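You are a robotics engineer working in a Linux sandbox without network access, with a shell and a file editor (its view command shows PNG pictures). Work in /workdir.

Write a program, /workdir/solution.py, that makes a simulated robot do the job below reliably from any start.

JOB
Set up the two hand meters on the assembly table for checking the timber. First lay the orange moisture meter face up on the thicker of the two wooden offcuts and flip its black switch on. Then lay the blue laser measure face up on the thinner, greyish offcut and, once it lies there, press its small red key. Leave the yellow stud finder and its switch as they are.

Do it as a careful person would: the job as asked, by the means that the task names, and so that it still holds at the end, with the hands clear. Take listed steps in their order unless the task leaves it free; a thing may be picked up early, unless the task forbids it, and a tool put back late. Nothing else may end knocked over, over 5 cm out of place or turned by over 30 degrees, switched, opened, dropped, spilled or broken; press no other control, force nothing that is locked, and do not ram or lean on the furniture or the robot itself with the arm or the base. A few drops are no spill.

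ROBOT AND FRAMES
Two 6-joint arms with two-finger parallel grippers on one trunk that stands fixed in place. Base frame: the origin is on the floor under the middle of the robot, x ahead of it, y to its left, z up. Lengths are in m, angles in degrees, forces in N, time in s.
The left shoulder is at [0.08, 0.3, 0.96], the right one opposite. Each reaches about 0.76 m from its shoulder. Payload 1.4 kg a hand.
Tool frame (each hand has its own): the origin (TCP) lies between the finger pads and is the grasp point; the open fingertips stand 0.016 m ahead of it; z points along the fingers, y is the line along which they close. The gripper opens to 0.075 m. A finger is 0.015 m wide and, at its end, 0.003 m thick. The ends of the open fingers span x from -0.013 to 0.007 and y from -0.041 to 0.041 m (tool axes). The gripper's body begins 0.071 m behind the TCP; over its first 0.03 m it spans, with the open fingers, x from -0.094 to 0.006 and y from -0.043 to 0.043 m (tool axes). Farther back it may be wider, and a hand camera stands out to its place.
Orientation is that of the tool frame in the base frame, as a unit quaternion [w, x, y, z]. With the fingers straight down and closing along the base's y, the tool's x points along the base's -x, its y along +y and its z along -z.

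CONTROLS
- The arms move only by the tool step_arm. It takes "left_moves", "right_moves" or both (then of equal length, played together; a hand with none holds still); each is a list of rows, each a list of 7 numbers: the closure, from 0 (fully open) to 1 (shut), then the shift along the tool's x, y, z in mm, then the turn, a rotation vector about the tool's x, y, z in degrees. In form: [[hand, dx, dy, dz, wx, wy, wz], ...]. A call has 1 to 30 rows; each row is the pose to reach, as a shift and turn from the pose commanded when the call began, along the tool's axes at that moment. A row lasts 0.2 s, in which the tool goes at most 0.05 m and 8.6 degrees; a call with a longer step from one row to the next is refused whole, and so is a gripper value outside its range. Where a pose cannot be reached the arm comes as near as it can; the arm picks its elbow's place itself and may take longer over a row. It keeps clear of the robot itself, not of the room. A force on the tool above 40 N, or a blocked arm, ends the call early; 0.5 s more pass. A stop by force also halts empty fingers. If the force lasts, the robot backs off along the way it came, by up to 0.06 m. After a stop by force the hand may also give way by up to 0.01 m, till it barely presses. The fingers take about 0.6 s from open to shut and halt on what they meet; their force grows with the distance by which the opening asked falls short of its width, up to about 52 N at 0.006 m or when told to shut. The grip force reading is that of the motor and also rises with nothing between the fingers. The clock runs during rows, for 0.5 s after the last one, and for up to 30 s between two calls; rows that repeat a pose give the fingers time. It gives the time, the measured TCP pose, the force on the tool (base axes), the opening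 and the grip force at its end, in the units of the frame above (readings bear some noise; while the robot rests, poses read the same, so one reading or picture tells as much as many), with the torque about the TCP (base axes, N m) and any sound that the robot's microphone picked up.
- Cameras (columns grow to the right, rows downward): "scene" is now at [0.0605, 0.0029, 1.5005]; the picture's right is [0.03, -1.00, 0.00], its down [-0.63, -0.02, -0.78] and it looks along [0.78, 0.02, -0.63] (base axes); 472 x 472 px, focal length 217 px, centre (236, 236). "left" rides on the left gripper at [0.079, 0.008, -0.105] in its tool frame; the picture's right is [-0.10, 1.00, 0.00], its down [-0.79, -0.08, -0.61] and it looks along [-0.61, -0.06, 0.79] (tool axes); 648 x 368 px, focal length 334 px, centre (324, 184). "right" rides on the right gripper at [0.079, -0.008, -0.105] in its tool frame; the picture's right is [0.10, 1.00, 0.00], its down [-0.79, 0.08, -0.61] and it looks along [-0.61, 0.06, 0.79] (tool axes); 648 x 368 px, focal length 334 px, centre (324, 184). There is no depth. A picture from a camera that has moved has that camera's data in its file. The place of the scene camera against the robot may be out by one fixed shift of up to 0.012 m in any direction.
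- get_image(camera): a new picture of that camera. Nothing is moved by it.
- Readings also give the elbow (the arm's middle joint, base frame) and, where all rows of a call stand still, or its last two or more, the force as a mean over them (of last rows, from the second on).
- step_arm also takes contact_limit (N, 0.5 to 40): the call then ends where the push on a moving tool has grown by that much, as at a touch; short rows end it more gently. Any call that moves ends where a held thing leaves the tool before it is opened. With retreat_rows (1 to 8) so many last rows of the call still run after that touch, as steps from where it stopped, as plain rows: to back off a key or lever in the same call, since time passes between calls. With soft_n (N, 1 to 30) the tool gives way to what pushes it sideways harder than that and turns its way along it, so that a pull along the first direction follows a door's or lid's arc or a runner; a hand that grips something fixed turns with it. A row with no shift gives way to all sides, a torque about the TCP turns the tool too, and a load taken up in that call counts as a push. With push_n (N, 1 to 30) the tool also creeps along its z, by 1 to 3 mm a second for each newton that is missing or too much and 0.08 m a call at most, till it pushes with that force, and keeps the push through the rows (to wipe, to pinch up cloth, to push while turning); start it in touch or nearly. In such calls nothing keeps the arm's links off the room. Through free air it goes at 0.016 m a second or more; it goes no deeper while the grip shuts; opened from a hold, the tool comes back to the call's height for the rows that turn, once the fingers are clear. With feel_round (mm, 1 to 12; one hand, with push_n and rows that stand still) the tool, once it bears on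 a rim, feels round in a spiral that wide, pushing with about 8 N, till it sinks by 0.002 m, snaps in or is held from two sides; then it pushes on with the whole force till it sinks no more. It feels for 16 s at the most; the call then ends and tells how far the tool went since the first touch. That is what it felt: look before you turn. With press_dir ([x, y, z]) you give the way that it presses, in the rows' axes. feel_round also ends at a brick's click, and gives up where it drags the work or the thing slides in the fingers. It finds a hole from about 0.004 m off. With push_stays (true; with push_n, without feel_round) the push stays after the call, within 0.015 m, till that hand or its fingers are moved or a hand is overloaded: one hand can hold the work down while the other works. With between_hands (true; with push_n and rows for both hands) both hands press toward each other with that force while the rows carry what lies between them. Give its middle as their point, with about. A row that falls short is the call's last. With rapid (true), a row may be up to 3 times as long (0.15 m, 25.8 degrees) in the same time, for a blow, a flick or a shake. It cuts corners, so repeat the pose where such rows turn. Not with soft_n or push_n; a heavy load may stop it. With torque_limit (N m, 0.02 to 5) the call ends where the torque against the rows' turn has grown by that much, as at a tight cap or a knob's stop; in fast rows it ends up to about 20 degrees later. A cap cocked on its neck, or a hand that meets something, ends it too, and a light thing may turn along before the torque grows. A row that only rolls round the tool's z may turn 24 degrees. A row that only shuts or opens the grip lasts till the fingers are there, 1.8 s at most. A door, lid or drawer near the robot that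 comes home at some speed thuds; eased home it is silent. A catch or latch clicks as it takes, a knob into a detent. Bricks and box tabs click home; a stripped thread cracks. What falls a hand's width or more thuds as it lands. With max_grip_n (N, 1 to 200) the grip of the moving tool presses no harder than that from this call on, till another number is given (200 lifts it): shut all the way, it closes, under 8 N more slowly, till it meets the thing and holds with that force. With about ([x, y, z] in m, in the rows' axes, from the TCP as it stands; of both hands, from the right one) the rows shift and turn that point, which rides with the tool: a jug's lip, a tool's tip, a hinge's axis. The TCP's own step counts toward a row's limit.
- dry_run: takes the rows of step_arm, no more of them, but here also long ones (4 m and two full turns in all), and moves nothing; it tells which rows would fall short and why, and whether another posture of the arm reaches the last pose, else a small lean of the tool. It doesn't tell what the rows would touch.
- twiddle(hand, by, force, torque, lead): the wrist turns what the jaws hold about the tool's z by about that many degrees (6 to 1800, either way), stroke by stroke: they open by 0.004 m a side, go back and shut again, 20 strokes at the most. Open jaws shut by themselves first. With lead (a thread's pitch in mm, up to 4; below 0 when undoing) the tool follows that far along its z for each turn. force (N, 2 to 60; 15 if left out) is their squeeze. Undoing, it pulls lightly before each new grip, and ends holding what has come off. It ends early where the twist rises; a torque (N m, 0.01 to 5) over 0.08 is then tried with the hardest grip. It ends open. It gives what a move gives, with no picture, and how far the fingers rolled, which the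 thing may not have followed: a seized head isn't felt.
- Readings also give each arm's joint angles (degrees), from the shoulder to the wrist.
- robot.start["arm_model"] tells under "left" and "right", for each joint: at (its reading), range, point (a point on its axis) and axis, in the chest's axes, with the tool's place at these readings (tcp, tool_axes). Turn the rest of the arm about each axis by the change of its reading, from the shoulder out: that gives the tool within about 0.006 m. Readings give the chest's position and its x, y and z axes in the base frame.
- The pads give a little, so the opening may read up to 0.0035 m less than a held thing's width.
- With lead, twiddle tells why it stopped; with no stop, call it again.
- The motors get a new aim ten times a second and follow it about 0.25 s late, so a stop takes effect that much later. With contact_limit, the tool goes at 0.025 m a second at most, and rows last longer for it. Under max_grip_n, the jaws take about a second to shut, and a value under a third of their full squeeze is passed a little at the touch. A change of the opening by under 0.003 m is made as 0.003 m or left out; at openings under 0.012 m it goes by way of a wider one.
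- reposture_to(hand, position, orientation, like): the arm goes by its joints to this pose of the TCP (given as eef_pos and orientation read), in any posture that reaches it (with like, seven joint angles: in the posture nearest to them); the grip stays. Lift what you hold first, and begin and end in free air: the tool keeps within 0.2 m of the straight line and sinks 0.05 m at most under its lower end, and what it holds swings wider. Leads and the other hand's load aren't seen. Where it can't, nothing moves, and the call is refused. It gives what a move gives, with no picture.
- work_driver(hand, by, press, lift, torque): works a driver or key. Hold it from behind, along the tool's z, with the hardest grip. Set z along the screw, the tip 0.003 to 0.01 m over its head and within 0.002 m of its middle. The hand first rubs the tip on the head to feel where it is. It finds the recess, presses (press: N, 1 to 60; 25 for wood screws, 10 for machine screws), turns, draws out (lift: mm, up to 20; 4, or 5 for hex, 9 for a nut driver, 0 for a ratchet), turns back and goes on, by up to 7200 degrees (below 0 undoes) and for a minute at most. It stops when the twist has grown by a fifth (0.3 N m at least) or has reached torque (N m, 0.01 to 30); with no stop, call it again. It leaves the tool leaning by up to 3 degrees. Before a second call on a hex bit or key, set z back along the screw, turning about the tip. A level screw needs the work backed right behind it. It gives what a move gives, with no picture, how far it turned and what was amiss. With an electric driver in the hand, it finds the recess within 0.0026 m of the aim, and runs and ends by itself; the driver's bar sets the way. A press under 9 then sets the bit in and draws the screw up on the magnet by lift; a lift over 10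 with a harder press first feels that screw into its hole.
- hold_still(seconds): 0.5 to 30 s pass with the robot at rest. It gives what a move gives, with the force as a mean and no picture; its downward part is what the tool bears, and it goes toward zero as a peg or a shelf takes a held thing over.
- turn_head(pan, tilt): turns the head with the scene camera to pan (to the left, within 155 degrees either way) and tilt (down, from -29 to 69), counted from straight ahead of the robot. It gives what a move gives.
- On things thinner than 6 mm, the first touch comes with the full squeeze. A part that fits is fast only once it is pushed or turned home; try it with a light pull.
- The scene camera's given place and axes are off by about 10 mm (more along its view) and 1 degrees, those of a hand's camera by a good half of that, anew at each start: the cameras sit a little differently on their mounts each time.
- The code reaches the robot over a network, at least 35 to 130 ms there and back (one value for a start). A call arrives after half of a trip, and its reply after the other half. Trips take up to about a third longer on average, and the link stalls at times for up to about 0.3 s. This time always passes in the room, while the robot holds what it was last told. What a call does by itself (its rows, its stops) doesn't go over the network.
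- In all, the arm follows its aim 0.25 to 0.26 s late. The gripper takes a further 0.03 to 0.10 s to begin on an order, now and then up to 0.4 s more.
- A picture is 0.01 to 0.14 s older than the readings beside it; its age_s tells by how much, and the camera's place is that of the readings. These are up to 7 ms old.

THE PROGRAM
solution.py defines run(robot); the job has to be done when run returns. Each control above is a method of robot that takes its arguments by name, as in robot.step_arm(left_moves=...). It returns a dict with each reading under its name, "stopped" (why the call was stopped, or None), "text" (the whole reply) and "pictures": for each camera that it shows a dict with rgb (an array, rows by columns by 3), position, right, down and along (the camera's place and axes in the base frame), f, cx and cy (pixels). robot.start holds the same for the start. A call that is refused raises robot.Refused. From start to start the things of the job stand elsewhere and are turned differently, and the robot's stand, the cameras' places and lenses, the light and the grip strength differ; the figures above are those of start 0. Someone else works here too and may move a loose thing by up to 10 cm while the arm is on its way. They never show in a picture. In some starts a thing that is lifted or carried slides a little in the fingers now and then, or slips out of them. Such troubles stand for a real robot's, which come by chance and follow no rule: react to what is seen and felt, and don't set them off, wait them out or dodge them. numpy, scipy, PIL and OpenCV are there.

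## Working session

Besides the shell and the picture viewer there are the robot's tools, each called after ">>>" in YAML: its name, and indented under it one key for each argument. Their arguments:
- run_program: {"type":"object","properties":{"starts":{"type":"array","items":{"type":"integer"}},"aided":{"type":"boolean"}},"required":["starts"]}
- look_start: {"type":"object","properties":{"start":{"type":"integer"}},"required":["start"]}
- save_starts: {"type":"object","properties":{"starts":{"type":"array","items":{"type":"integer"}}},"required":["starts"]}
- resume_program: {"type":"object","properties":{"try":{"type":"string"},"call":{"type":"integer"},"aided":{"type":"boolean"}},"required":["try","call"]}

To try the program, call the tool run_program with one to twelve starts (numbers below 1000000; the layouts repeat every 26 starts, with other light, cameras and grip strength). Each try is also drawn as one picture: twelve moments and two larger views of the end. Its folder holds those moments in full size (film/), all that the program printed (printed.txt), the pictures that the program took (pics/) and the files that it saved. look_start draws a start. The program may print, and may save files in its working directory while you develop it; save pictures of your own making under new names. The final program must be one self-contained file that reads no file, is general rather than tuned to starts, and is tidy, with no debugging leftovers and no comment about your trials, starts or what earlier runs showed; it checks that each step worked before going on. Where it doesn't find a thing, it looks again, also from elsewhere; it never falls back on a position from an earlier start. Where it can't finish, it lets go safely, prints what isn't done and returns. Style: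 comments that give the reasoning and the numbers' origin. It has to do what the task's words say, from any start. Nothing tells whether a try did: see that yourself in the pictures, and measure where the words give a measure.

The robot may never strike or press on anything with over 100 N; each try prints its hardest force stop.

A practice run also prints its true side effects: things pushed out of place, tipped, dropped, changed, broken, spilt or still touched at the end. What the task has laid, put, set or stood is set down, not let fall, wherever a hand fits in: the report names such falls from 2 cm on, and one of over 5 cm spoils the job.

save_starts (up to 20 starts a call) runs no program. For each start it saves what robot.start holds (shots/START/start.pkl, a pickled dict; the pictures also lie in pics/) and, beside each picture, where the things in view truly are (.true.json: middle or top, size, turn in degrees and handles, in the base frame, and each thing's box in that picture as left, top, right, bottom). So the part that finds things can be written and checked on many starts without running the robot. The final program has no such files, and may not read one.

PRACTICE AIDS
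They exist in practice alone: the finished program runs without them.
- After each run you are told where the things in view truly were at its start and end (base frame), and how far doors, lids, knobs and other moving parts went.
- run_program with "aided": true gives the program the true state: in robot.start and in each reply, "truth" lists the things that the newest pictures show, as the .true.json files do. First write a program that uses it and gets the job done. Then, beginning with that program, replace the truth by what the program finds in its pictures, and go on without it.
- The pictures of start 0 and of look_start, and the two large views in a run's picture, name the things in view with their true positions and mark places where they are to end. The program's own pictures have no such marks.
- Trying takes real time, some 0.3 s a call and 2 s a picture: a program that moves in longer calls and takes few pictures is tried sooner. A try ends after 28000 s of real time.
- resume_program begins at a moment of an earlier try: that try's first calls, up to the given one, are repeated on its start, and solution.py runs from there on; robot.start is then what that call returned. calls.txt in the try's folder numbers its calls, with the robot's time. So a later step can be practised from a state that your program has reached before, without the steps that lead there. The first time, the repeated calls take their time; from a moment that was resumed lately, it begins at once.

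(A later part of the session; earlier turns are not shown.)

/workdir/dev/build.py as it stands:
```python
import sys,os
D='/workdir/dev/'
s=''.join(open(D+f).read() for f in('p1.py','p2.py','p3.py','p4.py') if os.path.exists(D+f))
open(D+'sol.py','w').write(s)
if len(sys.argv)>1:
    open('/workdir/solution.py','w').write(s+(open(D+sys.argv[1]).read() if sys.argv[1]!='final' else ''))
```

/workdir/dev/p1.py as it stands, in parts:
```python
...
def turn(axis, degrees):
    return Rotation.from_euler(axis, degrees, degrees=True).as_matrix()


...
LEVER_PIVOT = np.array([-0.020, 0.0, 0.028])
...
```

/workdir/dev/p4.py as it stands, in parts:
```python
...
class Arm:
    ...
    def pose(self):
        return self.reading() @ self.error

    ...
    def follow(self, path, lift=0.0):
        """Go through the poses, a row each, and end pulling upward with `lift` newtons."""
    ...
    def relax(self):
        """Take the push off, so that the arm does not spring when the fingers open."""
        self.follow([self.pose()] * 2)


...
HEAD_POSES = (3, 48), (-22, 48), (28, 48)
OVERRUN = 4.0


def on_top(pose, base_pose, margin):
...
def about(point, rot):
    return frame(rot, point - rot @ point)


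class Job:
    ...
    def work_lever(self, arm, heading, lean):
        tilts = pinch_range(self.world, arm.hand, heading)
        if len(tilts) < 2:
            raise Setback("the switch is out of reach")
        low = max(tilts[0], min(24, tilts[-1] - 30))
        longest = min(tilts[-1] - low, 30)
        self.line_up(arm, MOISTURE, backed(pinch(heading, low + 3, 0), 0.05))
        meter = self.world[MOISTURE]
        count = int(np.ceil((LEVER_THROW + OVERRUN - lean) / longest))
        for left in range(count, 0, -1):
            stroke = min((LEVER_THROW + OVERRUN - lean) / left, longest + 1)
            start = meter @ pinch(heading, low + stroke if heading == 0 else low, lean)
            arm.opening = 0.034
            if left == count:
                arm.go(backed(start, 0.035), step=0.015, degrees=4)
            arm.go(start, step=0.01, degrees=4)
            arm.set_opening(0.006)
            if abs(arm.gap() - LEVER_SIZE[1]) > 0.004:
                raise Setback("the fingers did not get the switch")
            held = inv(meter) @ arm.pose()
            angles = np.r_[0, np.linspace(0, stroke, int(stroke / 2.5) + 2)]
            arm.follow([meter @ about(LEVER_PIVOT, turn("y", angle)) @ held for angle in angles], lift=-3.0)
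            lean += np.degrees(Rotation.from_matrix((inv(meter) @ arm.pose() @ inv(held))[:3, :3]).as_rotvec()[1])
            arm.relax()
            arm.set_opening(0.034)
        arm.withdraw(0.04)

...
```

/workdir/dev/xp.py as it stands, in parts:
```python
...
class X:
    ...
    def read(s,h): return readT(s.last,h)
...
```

>>> run_program:
  starts: [204,205,206,207]
  aided: true

```text
start 204: the program ran to its end; ended at 188 s after 102 calls; force stops 0; side effects: none; picture: runs/020_start204/film.png
truly, at the start (base frame, m): moisture meter middle [0.594, 0.028, 0.914], turned -55.0 degrees; stud offcut middle [0.58, -0.101, 0.919], turned 0.0 degrees; laser measure middle [0.507, 0.132, 0.914], turned -80.0 degrees; floor plank offcut middle [0.691, 0.293, 0.91], turned -143.0 degrees; stud finder middle [0.729, 0.063, 0.915], turned -179.0 degrees; smoke detector test button middle [0.578, -0.251, 0.94], slid to -0.0 (shut 0.0, open 0.004); smoke detector middle [0.61, -0.251, 0.918], turned -90.0 degrees; smoke detector battery cover middle [0.634, -0.251, 0.939], turned to -0.0 degrees (shut 0.0, open 110.0); wire nut middle [0.537, -0.325, 0.687], turned -104.0 degrees; dry cell middle [0.557, -0.166, 0.681], turned -89.0 degrees; batteries drawer middle [0.654, -0.2, 0.7], slid to 0.0 (shut 0.0, open 0.34); dry cell middle [0.558, -0.093, 0.681], turned -87.0 degrees; dust cloth middle [0.624, 0.549, 0.902], its own corners [[0.494, 0.666, 0.901], [0.505, 0.427, 0.902], [0.747, 0.437, 0.901], [0.735, 0.672, 0.901]], 100% lying open; dry cell middle [0.558, -0.023, 0.681], turned -86.0 degrees; work gloves middle [0.723, -0.601, 0.913], turned -2.0 degrees
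truly, at the end (base frame, m): moisture meter middle [0.612, -0.088, 0.952], turned -87.0 degrees; stud offcut middle [0.58, -0.101, 0.919], turned 0.0 degrees; moisture meter switch middle [0.59, -0.089, 0.977], turned to 46.3 degrees (shut 0.0, open 50.0); laser measure middle [0.667, 0.274, 0.934], turned -61.0 degrees; floor plank offcut middle [0.691, 0.293, 0.91], turned -143.0 degrees; laser measure m button middle [0.656, 0.268, 0.952], slid to -0.0 (shut 0.0, open 0.004); stud finder middle [0.729, 0.063, 0.915], turned -179.0 degrees; nine volt battery middle [0.571, -0.481, 0.908], turned -70.0 degrees; smoke detector test button middle [0.578, -0.251, 0.94], slid to -0.0 (shut 0.0, open 0.004); dust cloth middle [0.624, 0.549, 0.902], its own corners [[0.494, 0.666, 0.901], [0.505, 0.427, 0.902], [0.747, 0.437, 0.901], [0.735, 0.672, 0.901]], 100% lying open; smoke detector middle [0.61, -0.251, 0.918], turned -90.0 degrees; smoke detector battery cover middle [0.634, -0.251, 0.939], turned to -0.0 degrees (shut 0.0, open 110.0)
truly, parts that move: smoke detector test button slides from 0 (shut) to 4 (open) mm: -0 at the start, -0 to -0 on the way, -0 at the end; smoke detector battery cover turns from 0 (shut) to 110 (open) degrees: -0 at the start, -0 to -0 on the way, -0 at the end; batteries drawer slides from 0 (shut) to 340 (open) mm: 0 at the start, 0 to 0 on the way, 0 at the end; moisture meter switch turns from 0 (shut) to 50 (open) degrees: -0 at the start, -0 to 46.5 on the way, 46.3 at the end; laser measure m button slides from 0 (shut) to 4 (open) mm: -0 at the start, -0 to 4 on the way, -0 at the end; stud finder switch turns from 0 (shut) to 50 (open) degrees: -0 at the start, -0 to -0 on the way, -0 at the end; bulb test board switch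 turns from 0 (shut) to 50 (open) degrees: -0 at the start, -0 to -0 on the way, -0 at the end; tag printer print button slides from 0 (shut) to 4 (open) mm: -0 at the start, -0 to -0 on the way, -0 at the end

start 205: the program ran to its end; ended at 160 s after 88 calls; force stops 0; side effects: none; picture: runs/020_start205/film.png
truly, at the start (base frame, m): moisture meter middle [0.57, 0.024, 0.914], turned -135.0 degrees; stud offcut middle [0.531, -0.109, 0.919], turned 177.0 degrees; laser measure middle [0.578, 0.172, 0.914], turned -64.0 degrees; floor plank offcut middle [0.585, 0.313, 0.91], turned -170.0 degrees; stud finder middle [0.702, -0.036, 0.915], turned 171.0 degrees; smoke detector middle [0.61, -0.262, 0.918], turned -90.0 degrees; smoke detector battery cover middle [0.634, -0.262, 0.939], turned to -0.0 degrees (shut 0.0, open 110.0); dry cell middle [0.557, -0.216, 0.681], turned -89.0 degrees; dust cloth middle [0.624, 0.499, 0.902], its own corners [[0.494, 0.616, 0.901], [0.505, 0.377, 0.902], [0.747, 0.387, 0.901], [0.735, 0.622, 0.901]], 100% lying open; dry cell middle [0.558, -0.143, 0.681], turned -87.0 degrees; batteries drawer middle [0.654, -0.25, 0.7], slid to 0.0 (shut 0.0, open 0.34); dry cell middle [0.558, -0.073, 0.681], turned -86.0 degrees; magnetic catch middle [0.572, 0.644, 0.68], turned -96.0 degrees
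truly, at the end (base frame, m): moisture meter middle [0.518, -0.105, 0.952], turned -102.0 degrees; stud offcut middle [0.531, -0.109, 0.919], turned 178.0 degrees; laser measure middle [0.582, 0.312, 0.934], turned -80.0 degrees; floor plank offcut middle [0.585, 0.313, 0.91], turned -170.0 degrees; laser measure m button middle [0.57, 0.31, 0.952], slid to -0.0 (shut 0.0, open 0.004); stud finder middle [0.702, -0.036, 0.915], turned 171.0 degrees; nine volt battery middle [0.571, -0.531, 0.908], turned -70.0 degrees; dust cloth middle [0.624, 0.499, 0.902], its own corners [[0.494, 0.616, 0.901], [0.505, 0.377, 0.902], [0.747, 0.387, 0.901], [0.735, 0.622, 0.901]], 100% lying open; smoke detector middle [0.61, -0.262, 0.918], turned -90.0 degrees
truly, parts that move: smoke detector battery cover turns from 0 (shut) to 110 (open) degrees: -0 at the start, -0 to -0 on the way, -0 at the end; batteries drawer slides from 0 (shut) to 340 (open) mm: 0 at the start, 0 to 0 on the way, 0 at the end; moisture meter switch turns from 0 (shut) to 50 (open) degrees: -0 at the start, -0 to 50 on the way, 50 at the end; laser measure m button slides from 0 (shut) to 4 (open) mm: -0 at the start, -0 to 4 on the way, -0 at the end; stud finder switch turns from 0 (shut) to 50 (open) degrees: -0 at the start, -0 to -0 on the way, -0 at the end; bulb test board switch turns from 0 (shut) to 50 (open) degrees: -0 at the start, -0 to -0 on the way, -0 at the end; smoke detector test button slides from 0 (shut) to 4 (open) mm: -0 at the start, -0 to -0 on the way, -0 at the end; tag printer cover turns from 0 (shut) to 90 (open) degrees: -0 at the start, -0 to -0 on the way, -0 at the end

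start 206: the program ran to its end; ended at 176 s after 92 calls; force stops 0; side effects: none; picture: runs/020_start206/film.png
truly, at the start (base frame, m): moisture meter middle [0.573, 0.022, 0.914], turned -83.0 degrees; stud offcut middle [0.58, -0.077, 0.919], turned 0.0 degrees; laser measure middle [0.607, 0.151, 0.914], turned -44.0 degrees; floor plank offcut middle [0.592, 0.387, 0.91], turned -7.0 degrees; stud finder middle [0.71, 0.113, 0.915], turned 0.0 degrees; smoke detector test button middle [0.578, -0.227, 0.94], slid to -0.0 (shut 0.0, open 0.004); smoke detector middle [0.61, -0.227, 0.918], turned -90.0 degrees; smoke detector battery cover middle [0.634, -0.227, 0.939], turned to -0.0 degrees (shut 0.0, open 110.0); dry cell middle [0.557, -0.116, 0.681], turned -89.0 degrees; batteries drawer middle [0.654, -0.15, 0.7], slid to 0.0 (shut 0.0, open 0.34); dry cell middle [0.558, -0.043, 0.681], turned -87.0 degrees; dust cloth middle [0.624, 0.599, 0.902], its own corners [[0.494, 0.716, 0.901], [0.505, 0.477, 0.902], [0.747, 0.487, 0.901], [0.735, 0.722, 0.901]], 100% lying open; dry cell middle [0.558, 0.027, 0.681], turned -86.0 degrees; work gloves middle [0.723, -0.551, 0.913], turned -2.0 degrees
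truly, at the end (base frame, m): moisture meter middle [0.587, -0.071, 0.952], turned -89.0 degrees; stud offcut middle [0.58, -0.077, 0.919], turned 0.0 degrees; moisture meter switch middle [0.566, -0.071, 0.977], turned to 50.0 degrees (shut 0.0, open 50.0); laser measure middle [0.602, 0.39, 0.934], turned -97.0 degrees; floor plank offcut middle [0.592, 0.387, 0.91], turned -8.0 degrees; laser measure m button middle [0.59, 0.392, 0.952], slid to -0.0 (shut 0.0, open 0.004); stud finder middle [0.71, 0.113, 0.915], turned 0.0 degrees; nine volt battery middle [0.571, -0.431, 0.908], turned -70.0 degrees; dust cloth middle [0.624, 0.599, 0.902], its own corners [[0.494, 0.716, 0.901], [0.505, 0.477, 0.902], [0.747, 0.487, 0.901], [0.735, 0.722, 0.901]], 100% lying open; smoke detector test button middle [0.578, -0.227, 0.94], slid to -0.0 (shut 0.0, open 0.004); smoke detector middle [0.61, -0.227, 0.918], turned -90.0 degrees
truly, parts that move: smoke detector test button slides from 0 (shut) to 4 (open) mm: -0 at the start, -0 to -0 on the way, -0 at the end; smoke detector battery cover turns from 0 (shut) to 110 (open) degrees: -0 at the start, -0 to -0 on the way, -0 at the end; batteries drawer slides from 0 (shut) to 340 (open) mm: 0 at the start, 0 to 0 on the way, 0 at the end; moisture meter switch turns from 0 (shut) to 50 (open) degrees: -0 at the start, -0 to 50 on the way, 50 at the end; laser measure m button slides from 0 (shut) to 4 (open) mm: -0 at the start, -0 to 4 on the way, -0 at the end; stud finder switch turns from 0 (shut) to 50 (open) degrees: -0 at the start, -0 to -0 on the way, -0 at the end; bulb test board switch turns from 0 (shut) to 50 (open) degrees: -0 at the start, -0 to -0 on the way, -0 at the end; tag printer print button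 slides from 0 (shut) to 4 (open) mm: -0 at the start, -0 to -0 on the way, -0 at the end
Trying again: the laser measure has been moved.

start 207: the program ran to its end; ended at 166 s after 90 calls; force stops 0; side effects: none; picture: runs/020_start207/film.png
truly, at the start (base frame, m): moisture meter middle [0.555, -0.021, 0.914], turned -100.0 degrees; stud offcut middle [0.596, -0.144, 0.919], turned 2.0 degrees; laser measure middle [0.508, 0.09, 0.914], turned 58.0 degrees; floor plank offcut middle [0.569, 0.257, 0.91], turned 3.0 degrees; stud finder middle [0.702, 0.068, 0.915], turned -156.0 degrees; smoke detector middle [0.61, -0.302, 0.918], turned -90.0 degrees; smoke detector battery cover middle [0.634, -0.302, 0.939], turned to -0.0 degrees (shut 0.0, open 110.0); wire nut middle [0.537, -0.375, 0.687], turned -104.0 degrees; dry cell middle [0.557, -0.216, 0.681], turned -89.0 degrees; dust cloth middle [0.624, 0.499, 0.902], its own corners [[0.494, 0.616, 0.901], [0.505, 0.377, 0.902], [0.747, 0.387, 0.901], [0.735, 0.622, 0.901]], 100% lying open; dry cell middle [0.558, -0.143, 0.681], turned -87.0 degrees; batteries drawer middle [0.654, -0.25, 0.7], slid to 0.0 (shut 0.0, open 0.34); dry cell middle [0.558, -0.073, 0.681], turned -86.0 degrees; magnetic catch middle [0.572, 0.644, 0.68], turned -96.0 degrees
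truly, at the end (base frame, m): moisture meter middle [0.608, -0.134, 0.952], turned -88.0 degrees; stud offcut middle [0.596, -0.144, 0.919], turned 2.0 degrees; moisture meter switch middle [0.587, -0.135, 0.977], turned to 50.0 degrees (shut 0.0, open 50.0); laser measure middle [0.569, 0.256, 0.934], turned 93.0 degrees; floor plank offcut middle [0.569, 0.257, 0.91], turned 3.0 degrees; laser measure m button middle [0.581, 0.256, 0.952], slid to -0.0 (shut 0.0, open 0.004); stud finder middle [0.702, 0.068, 0.915], turned -156.0 degrees; nine volt battery middle [0.571, -0.531, 0.908], turned -70.0 degrees; smoke detector test button middle [0.578, -0.302, 0.94], slid to -0.0 (shut 0.0, open 0.004); dust cloth middle [0.624, 0.499, 0.902], its own corners [[0.494, 0.616, 0.901], [0.505, 0.377, 0.902], [0.747, 0.387, 0.901], [0.735, 0.622, 0.901]], 100% lying open; smoke detector middle [0.61, -0.302, 0.918], turned -90.0 degrees; wire nut middle [0.502, -0.445, 0.687], turned -86.0 degrees; wire nut middle [0.501, -0.339, 0.687], turned -111.0 degrees; smoke detector battery cover middle [0.634, -0.302, 0.939], turned to -0.0 degrees (shut 0.0, open 110.0)
truly, parts that move: smoke detector battery cover turns from 0 (shut) to 110 (open) degrees: -0 at the start, -0 to -0 on the way, -0 at the end; batteries drawer slides from 0 (shut) to 340 (open) mm: 0 at the start, 0 to 0 on the way, 0 at the end; moisture meter switch turns from 0 (shut) to 50 (open) degrees: -0 at the start, -0 to 50 on the way, 50 at the end; laser measure m button slides from 0 (shut) to 4 (open) mm: -0 at the start, -0 to 4 on the way, -0 at the end; stud finder switch turns from 0 (shut) to 50 (open) degrees: -0 at the start, -0 to -0 on the way, -0 at the end; bulb test board switch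 turns from 0 (shut) to 50 (open) degrees: -0 at the start, -0 to -0 on the way, -0 at the end; smoke detector test button slides from 0 (shut) to 4 (open) mm: -0 at the start, -0 to -0 on the way, -0 at the end; tag printer cover turns from 0 (shut) to 90 (open) degrees: -0 at the start, -0 to -0 on the way, -0 at the end
Trying again: the moisture meter has been moved.
```

```bash
cd /workdir/runs; cat > ../dev/lg.sh <<'E'
for d in "$@"; do echo "== $d"; grep -E "CHECK|LEVER|DIGITS|SETBACK|offcut q|follow2|!!|END|plan |lower<" $d/log.txt | cut -c1-150 | sed 's/  */ /g'; done
E
sh ../dev/lg.sh 020_*; grep -h "    look" 020_start204/log.txt | cut -c1-140
```

```text
== 020_start204
 offcut q 0.57 (0.662 0.287 0.900 y38 up 0)
 offcut q 0.50 (0.568 -0.094 0.900 y-179 up 0)
 plan cost 3.9 right [ 0. -20. 40. 0.] skew -9 gap 75 goal (0.568 -0.094 0.938 y1 up 0)
 plan cost 4.1 right [ 0. -30. 40. 0.] skew 0 gap 75 goal (0.579 -0.092 0.938 y1 up 0)
 CHECK #17 q 0.62 [ 0.1 -2.4] (0.581 -0.092 0.900 y-179 up 0) T[0.580 -0.101 0.919 y0 t0]
 #19 r lower<f n4 lift -1.5 miss [2.3 3.3 7.3] D 0.433 gap 47.7
 LEVER -25.0 None -0.0
 LEVER 8.0 None 34.5
 LEVER 22.0 None 46.3
 plan cost 3.7 left [ 0. -10. 46. 0.] skew 0 gap 75 goal (0.665 0.275 0.920 y28 up 0)
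 plan cost 3.7 left [ 0. -10. 46. 0.] skew 0 gap 75 goal (0.664 0.280 0.920 y28 up 0)
 CHECK #76 q 0.55 [ 3.7 -4.7] (0.675 0.288 0.900 y38 up 0) T[0.691 0.293 0.910 y-143 t0]
 #78 l lower<f n4 lift -1.5 miss [-0.9 1.3 13.6] D 0.503 gap 49.6
 !! 94 None ['heard: click']
END cpu 38
== 020_start205
 offcut q 0.64 (0.588 0.310 0.900 y10 up 0)
 offcut q 0.62 (0.531 -0.104 0.900 y-2 up 0)
 plan cost 3.5 left [ 0. -10. 46. 0.] skew 0 gap 75 goal (0.506 -0.103 0.938 y-12 up 0)
 plan cost 3.7 left [ 0. -10. 46. 0.] skew 0 gap 75 goal (0.504 -0.109 0.938 y-12 up 0)
 CHECK #15 q 0.44 [ -0.4 -10.8] (0.531 -0.108 0.900 y-2 up 0) T[0.531 -0.109 0.919 y177 t0]
 follow2 q 0.95 [0. 0.]
 #24 l lower<f n4 lift -1.5 miss [-1.1 -0.9 10.5] D 0.494 gap 47.6
 LEVER -25.0 None -0.0
 LEVER 25.0 None 50.0
 plan cost 1.4 left [ 0. 0. 34. 0.] skew 0 gap 75 goal (0.591 0.305 0.920 y10 up 0)
 plan cost 1.4 left [ 0. 0. 34. 0.] skew 0 gap 75 goal (0.585 0.308 0.920 y10 up 0)
 CHECK #62 q 0.77 [-1.4 8.3] (0.583 0.304 0.900 y10 up 0) T[0.585 0.313 0.910 y-170 t0]
 #64 l lower<f n4 lift -1.5 miss [-2.4 -0.6 6. ] D 0.446 gap 49.5
 !! 80 None ['heard: click']
END cpu 29
== 020_start206
 offcut q 0.45 (0.613 0.414 0.900 y173 up 0)
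 offcut q 0.62 (0.587 -0.061 0.900 y-179 up 0)
 plan cost 2.7 right [ 0. -10. 46. 0.] skew 0 gap 62 goal (0.587 -0.061 0.938 y1 up 0)
 plan cost 2.4 right [ 0. 0. 46. 0.] skew 0 gap 62 goal (0.579 -0.078 0.938 y1 up 0)
 CHECK #17 q 0.61 [ 0. -1.2] (0.578 -0.078 0.900 y-179 up 0) T[0.580 -0.077 0.919 y0 t0]
 #19 r lower<f n4 lift -1.5 miss [-0.1 2.3 5.9] D 0.454 gap 47.6
 LEVER -25.0 None -0.0
 LEVER 25.0 None 50.0
 plan cost 5.4 left [ 0. 0. 46. 0.] skew -9 gap 75 goal (0.606 0.404 0.920 y-7 up 0)
 plan cost 6.2 left [ 0. 0. 52. 0.] skew -9 gap 75 goal (0.600 0.393 0.920 y-7 up 0)
SETBACK #52 the laser measure has been moved T[0.587 -0.071 0.952 y1 t0] T[0.617 0.235 0.914 y47 t0]
 plan cost 3.0 left [ 0. 0. 46. 0.] skew 0 gap 75 goal (0.600 0.393 0.920 y-7 up 0)
 plan cost 3.6 left [ 0. -10. 46. 0.] skew 0 gap 75 goal (0.597 0.388 0.920 y-7 up 0)
 CHECK #66 q 0.76 [0.8 6. ] (0.597 0.385 0.900 y173 up 0) T[0.592 0.387 0.910 y-7 t0]
 #68 l lower<f n4 lift -1.5 miss [ 1.6 -1.1 3.7] D 0.416 gap 49.6
 !! 84 None ['heard: click']
END cpu 33
== 020_start207
 offcut q 0.72 (0.557 0.258 0.900 y4 up 0)
 offcut q 0.62 (0.579 -0.137 0.900 y-177 up 0)
 plan cost 2.2 right [ 0. 0. 40. 0.] skew 0 gap 62 goal (0.579 -0.137 0.938 y3 up 0)
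 plan cost 2.3 right [ 0. 0. 40. 0.] skew 0 gap 62 goal (0.586 -0.134 0.938 y3 up 0)
SETBACK #10 the moisture meter has been moved T[0.619 -0.026 0.914 y-10 t0] T[0.508 0.090 0.914 y148 t0]
 plan cost 3.7 right [ 0. -10. 52. 0.] skew 0 gap 75 goal (0.586 -0.134 0.938 y3 up 0)
 plan cost 3.5 right [ 0. 0. 52. 0.] skew 0 gap 75 goal (0.588 -0.134 0.938 y3 up 0)
 CHECK #24 q 0.46 [ 0.2 -4.8] (0.589 -0.137 0.900 y-177 up 0) T[0.596 -0.144 0.919 y2 t0]
 #26 r lower<f n4 lift -1.5 miss [2.4 1.8 7.2] D 0.407 gap 47.6
 LEVER -25.0 None -0.0
 LEVER 25.0 None 50.0
 plan cost 2.0 left [180. 0. 28. 0.] skew -0 gap 75 goal (0.576 0.263 0.920 y-176 up 0)
 plan cost 1.9 left [180. 0. 28. 0.] skew -0 gap 75 goal (0.568 0.256 0.920 y-176 up 0)
 CHECK #64 q 0.81 [ 0. -0.] (0.568 0.257 0.900 y4 up 0) T[0.569 0.257 0.910 y3 t0]
 #66 l lower<f n4 lift -1.5 miss [-0.4 -0.9 6. ] D 0.467 gap 49.5
 !! 82 None ['heard: click']
END cpu 34
    look (0.584 0.031 0.900 y33 up 0) T[0.594 0.028 0.914 y35 t0] E [  0.   -0.  -10.7] [-5.4  2.1 -0.1]
    look (0.586 0.028 0.900 y33 up 0) T[0.594 0.028 0.914 y35 t0] E [  0.5   1.4 -15.6] [-4.7  2.4 -0.3]
    look (0.585 0.031 0.900 y33 up 0) T[0.594 0.028 0.914 y35 t0] E [  1.2   1.1 -15.6] [-4.5  2.5 -0.5]
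    look (0.583 -0.093 0.938 y3 up 0) T[0.591 -0.096 0.952 y5 t0] E [ -0.2   0.  -12.1] [-2.8  2.8 -0.2]
    look (0.582 -0.089 0.938 y3 up 0) T[0.591 -0.096 0.952 y5 t0] E [  0.9  -0.2 -12.3] [-3.2  3.  -0.5]
    look (0.599 -0.091 0.938 y2 up 0) T[0.606 -0.091 0.952 y4 t0] E [ -1.   -0.3 -12. ] [-3.2  3.   0.3]
    look (0.598 -0.084 0.938 y2 up 0) T[0.606 -0.091 0.952 y4 t0] E [  1.5  -0.1 -14.4] [-3.1  2.8 -0.2]
    look (0.597 -0.085 0.938 y3 up 0) T[0.606 -0.091 0.952 y4 t0] E [  1.3   0.5 -12.8] [-4.   3.2 -0. ]
    look (0.605 -0.087 0.938 y2 up 0) T[0.612 -0.088 0.952 y3 t0] E [ -0.9   0.1 -12.4] [-3.   2.8  0.7]
    look (0.604 -0.085 0.938 y2 up 0) T[0.612 -0.088 0.952 y3 t0] E [  0.2   0.1 -13.8] [-2.9  2.8  0.5]
    look (0.506 0.136 0.900 y8 up 0) T[0.507 0.132 0.914 y10 t0] E [ 0.  -0.   2.2] [ 0.6 -2.8 -0. ]
    look (0.508 0.136 0.900 y9 up 0) T[0.507 0.132 0.914 y10 t0] E [-0.9 -0.1  6.5] [ 0.6 -3.7  0.7]
    look (0.669 0.272 0.920 y28 up 0) T[0.666 0.274 0.934 y29 t0] E [ 0.8 -0.1  5.4] [ 0.9 -2.4  0.6]
    look (0.669 0.273 0.920 y28 up 0) T[0.666 0.274 0.934 y29 t0] E [-0.2 -0.   6.5] [ 0.4 -2.6  0.8]
    look (0.670 0.274 0.920 y28 up 0) T[0.666 0.274 0.934 y29 t0] E [-0.2 -0.1  2.6] [ 0.2 -1.9  0.8]
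    look (0.669 0.274 0.920 y28 up 0) T[0.667 0.274 0.934 y29 t0] E [ 0.2 -0.1  5.6] [ 0.7 -2.2  0.7]
```

```bash
cd /workdir/runs; sed -n '/>> work_lever/,/SURVEY/p' 020_start204/log.txt | grep -v "fit #" | cut -c1-120 | sed 's/  */ /g'; echo; sed -n '/>> work_lever/,/SURVEY/p' 020_start206/log.txt | grep -v "fit #" | cut -c1-120| sed 's/  */ /g'
```

```text
 >> work_lever
 #29 r travel<line_up n6 lift 0.0 miss [-0.4 -0.2 -2.2] D 0.466 gap 74.7
 look (0.582 -0.089 0.938 y3 up 0) T[0.591 -0.096 0.952 y5 t0] E [ 0.9 -0.2 -12.3] [-3.2 3. -0.5]
 #31 r go<work_lever n6 lift 0.0 miss [-0.6 -0.6 -1.4] D 0.348 gap 34.7
 #32 r go<work_lever n4 lift 0.0 miss [0.6 0.6 0.6] D 0.363 gap 34.7
 #33 grip 6 -> 13.6
 #34 r work_lever<f n13 lift -3.0 miss [-3. 1.8 -5.5] D 0.483 gap 13.6
 #35 r relax<work_lever n2 lift 0.0 miss [-0.2 2.2 1.9] D 0.482 gap 13.6
 #36 grip 34 -> 34.4
 #37 r go<work_lever n7 lift 0.0 miss [ 0.1 -0.3 -0.1] D 0.374 gap 34.4
 #38 grip 6 -> 13.6
 #39 r work_lever<f n13 lift -3.0 miss [ 6.5 1. 13.9] D 0.488 gap 13.3
 #40 r relax<work_lever n2 lift 0.0 miss [0.7 1. 0.4] D 0.488 gap 13.3
 #41 grip 34 -> 34.1
 #42 r go<withdraw n3 lift 0.0 miss [ 0.1 0.4 -0.6] D 0.486 gap 34.1
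 #43 r travel<come_up n6 lift 0.0 miss [1.2 0.3 2.3] D 0.491 gap 75.0
 look (0.599 -0.091 0.938 y2 up 0) T[0.606 -0.091 0.952 y4 t0] E [ -1. -0.3 -12. ] [-3.2 3. 0.3]
 LEVER 8.0 None 34.5
 >> work_lever
 #45 r travel<line_up n6 lift 0.0 miss [-1.5 -0.2 -1.8] D 0.461 gap 75.0
 look (0.598 -0.084 0.938 y2 up 0) T[0.606 -0.091 0.952 y4 t0] E [ 1.5 -0.1 -14.4] [-3.1 2.8 -0.2]
 #47 r go<line_up n1 lift 0.0 miss [ 0.5 -0.1 2.1] D 0.469 gap 75.0
 look (0.597 -0.085 0.938 y3 up 0) T[0.606 -0.091 0.952 y4 t0] E [ 1.3 0.5 -12.8] [-4. 3.2 -0. ]
 #49 r go<work_lever n5 lift 0.0 miss [ 0. -0.6 -3. ] D 0.381 gap 33.5
 #50 r go<work_lever n4 lift 0.0 miss [-0.6 -0.3 -1.3] D 0.395 gap 33.5
 #51 grip 6 -> 13.3
 #52 r work_lever<f n11 lift -3.0 miss [2. 1.4 6.2] D 0.487 gap 13.3
 #53 r relax<work_lever n2 lift 0.0 miss [0.4 0.5 2. ] D 0.488 gap 13.3
 #54 grip 34 -> 34.4
 #55 r go<withdraw n3 lift 0.0 miss [-1. 0.1 -2.1] D 0.483 gap 34.4
 #56 r travel<come_up n6 lift 0.0 miss [-2.1 0.4 -2.2] D 0.480 gap 74.4
 look (0.605 -0.087 0.938 y2 up 0) T[0.612 -0.088 0.952 y3 t0] E [ -0.9 0.1 -12.4] [-3. 2.8 0.7]
 #58 r travel<park n5 lift 0.0 miss [-3.3 -0.7 0. ] D 0.421 gap 74.4
 #59 r park<survey n11 lift 0.0 miss [-1.3 -0. -3.7] D 0.392 gap 74.4
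 follow1 q 0.90 [0. 0.]
 follow1 q 0.78 [0. 0.]
SURVEY #61 shift [32.6 0.5 0. ] 

 >> work_lever
 #29 r travel<line_up n6 lift 0.0 miss [-0.7 -0.2 -4.3] D 0.484 gap 74.5
 look (0.578 -0.075 0.938 y2 up 0) T[0.585 -0.076 0.952 y0 t0] E [-0.2 -0. 0.1] [ 1.3 -0.1 0.1]
 #31 r go<work_lever n7 lift 0.0 miss [-1.4 -0.6 -1.2] D 0.369 gap 34.7
 #32 r go<work_lever n4 lift 0.0 miss [-0.9 0.6 -2.7] D 0.384 gap 34.7
 #33 grip 6 -> 13.4
 #34 r work_lever<f n13 lift -3.0 miss [-0.2 1. 1.6] D 0.499 gap 13.4
 #35 r relax<work_lever n2 lift 0.0 miss [0.4 1.2 0.9] D 0.498 gap 13.4
 #36 grip 34 -> 34.2
 #37 r go<work_lever n7 lift 0.0 miss [-0.6 1.2 -2.2] D 0.393 gap 34.2
 #38 grip 6 -> 13.4
 #39 r work_lever<f n13 lift -3.0 miss [-0.1 -0. 1.6] D 0.505 gap 13.4
 #40 r relax<work_lever n2 lift 0.0 miss [0.3 1. 1.2] D 0.505 gap 13.4
 #41 grip 34 -> 34.4
 #42 r go<withdraw n3 lift 0.0 miss [-1.8 -0.5 -0.6] D 0.504 gap 34.4
 #43 r travel<come_up n6 lift 0.0 miss [-3.1 -0.6 -1.3] D 0.491 gap 74.5
 look (0.580 -0.070 0.938 y2 up 0) T[0.587 -0.071 0.952 y1 t0] E [-0.2 -0.1 -0. ] [ 0.9 0.3 -0.1]
 LEVER 25.0 None 50.0
 #45 r travel<park n5 lift 0.0 miss [-1.2 -0.4 0. ] D 0.422 gap 74.5
 #46 r park<survey n12 lift 0.0 miss [ 0.3 1.4 -2. ] D 0.390 gap 74.5
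 follow1 q 0.72 [0. 0.]
 follow1 q 0.81 [0. 0.]
SURVEY #48 shift [-6.6 -9.9 0. ] 
```

```bash
cd /workdir/dev; python3 - <<'E'
s=open('p4.py').read()
s=s.replace('''            angles = np.r_[0, np.linspace(0, stroke, int(stroke / 2.5) + 2)]
            arm.follow([meter @ about(LEVER_PIVOT, turn("y", angle)) @ held for angle in angles], lift=-3.0)
''','''            arm.follow([meter @ held] * 3, lift=-HOLD_DOWN)
            angles = np.linspace(0, stroke, int(stroke / 2.5) + 2)[1:]
            arm.follow([meter @ about(LEVER_PIVOT, turn("y", angle)) @ held for angle in angles], lift=-HOLD_DOWN)
''').replace("OVERRUN = 4.0\n","OVERRUN = 4.0\nHOLD_DOWN = 8.0\n").replace('''        self.follow([self.pose()] * 2)''','''        self.follow([self.pose()] * 3)''')
open('p4.py','w').write(s)
E
python3 build.py dbg.py
```

```text
(no output)
```

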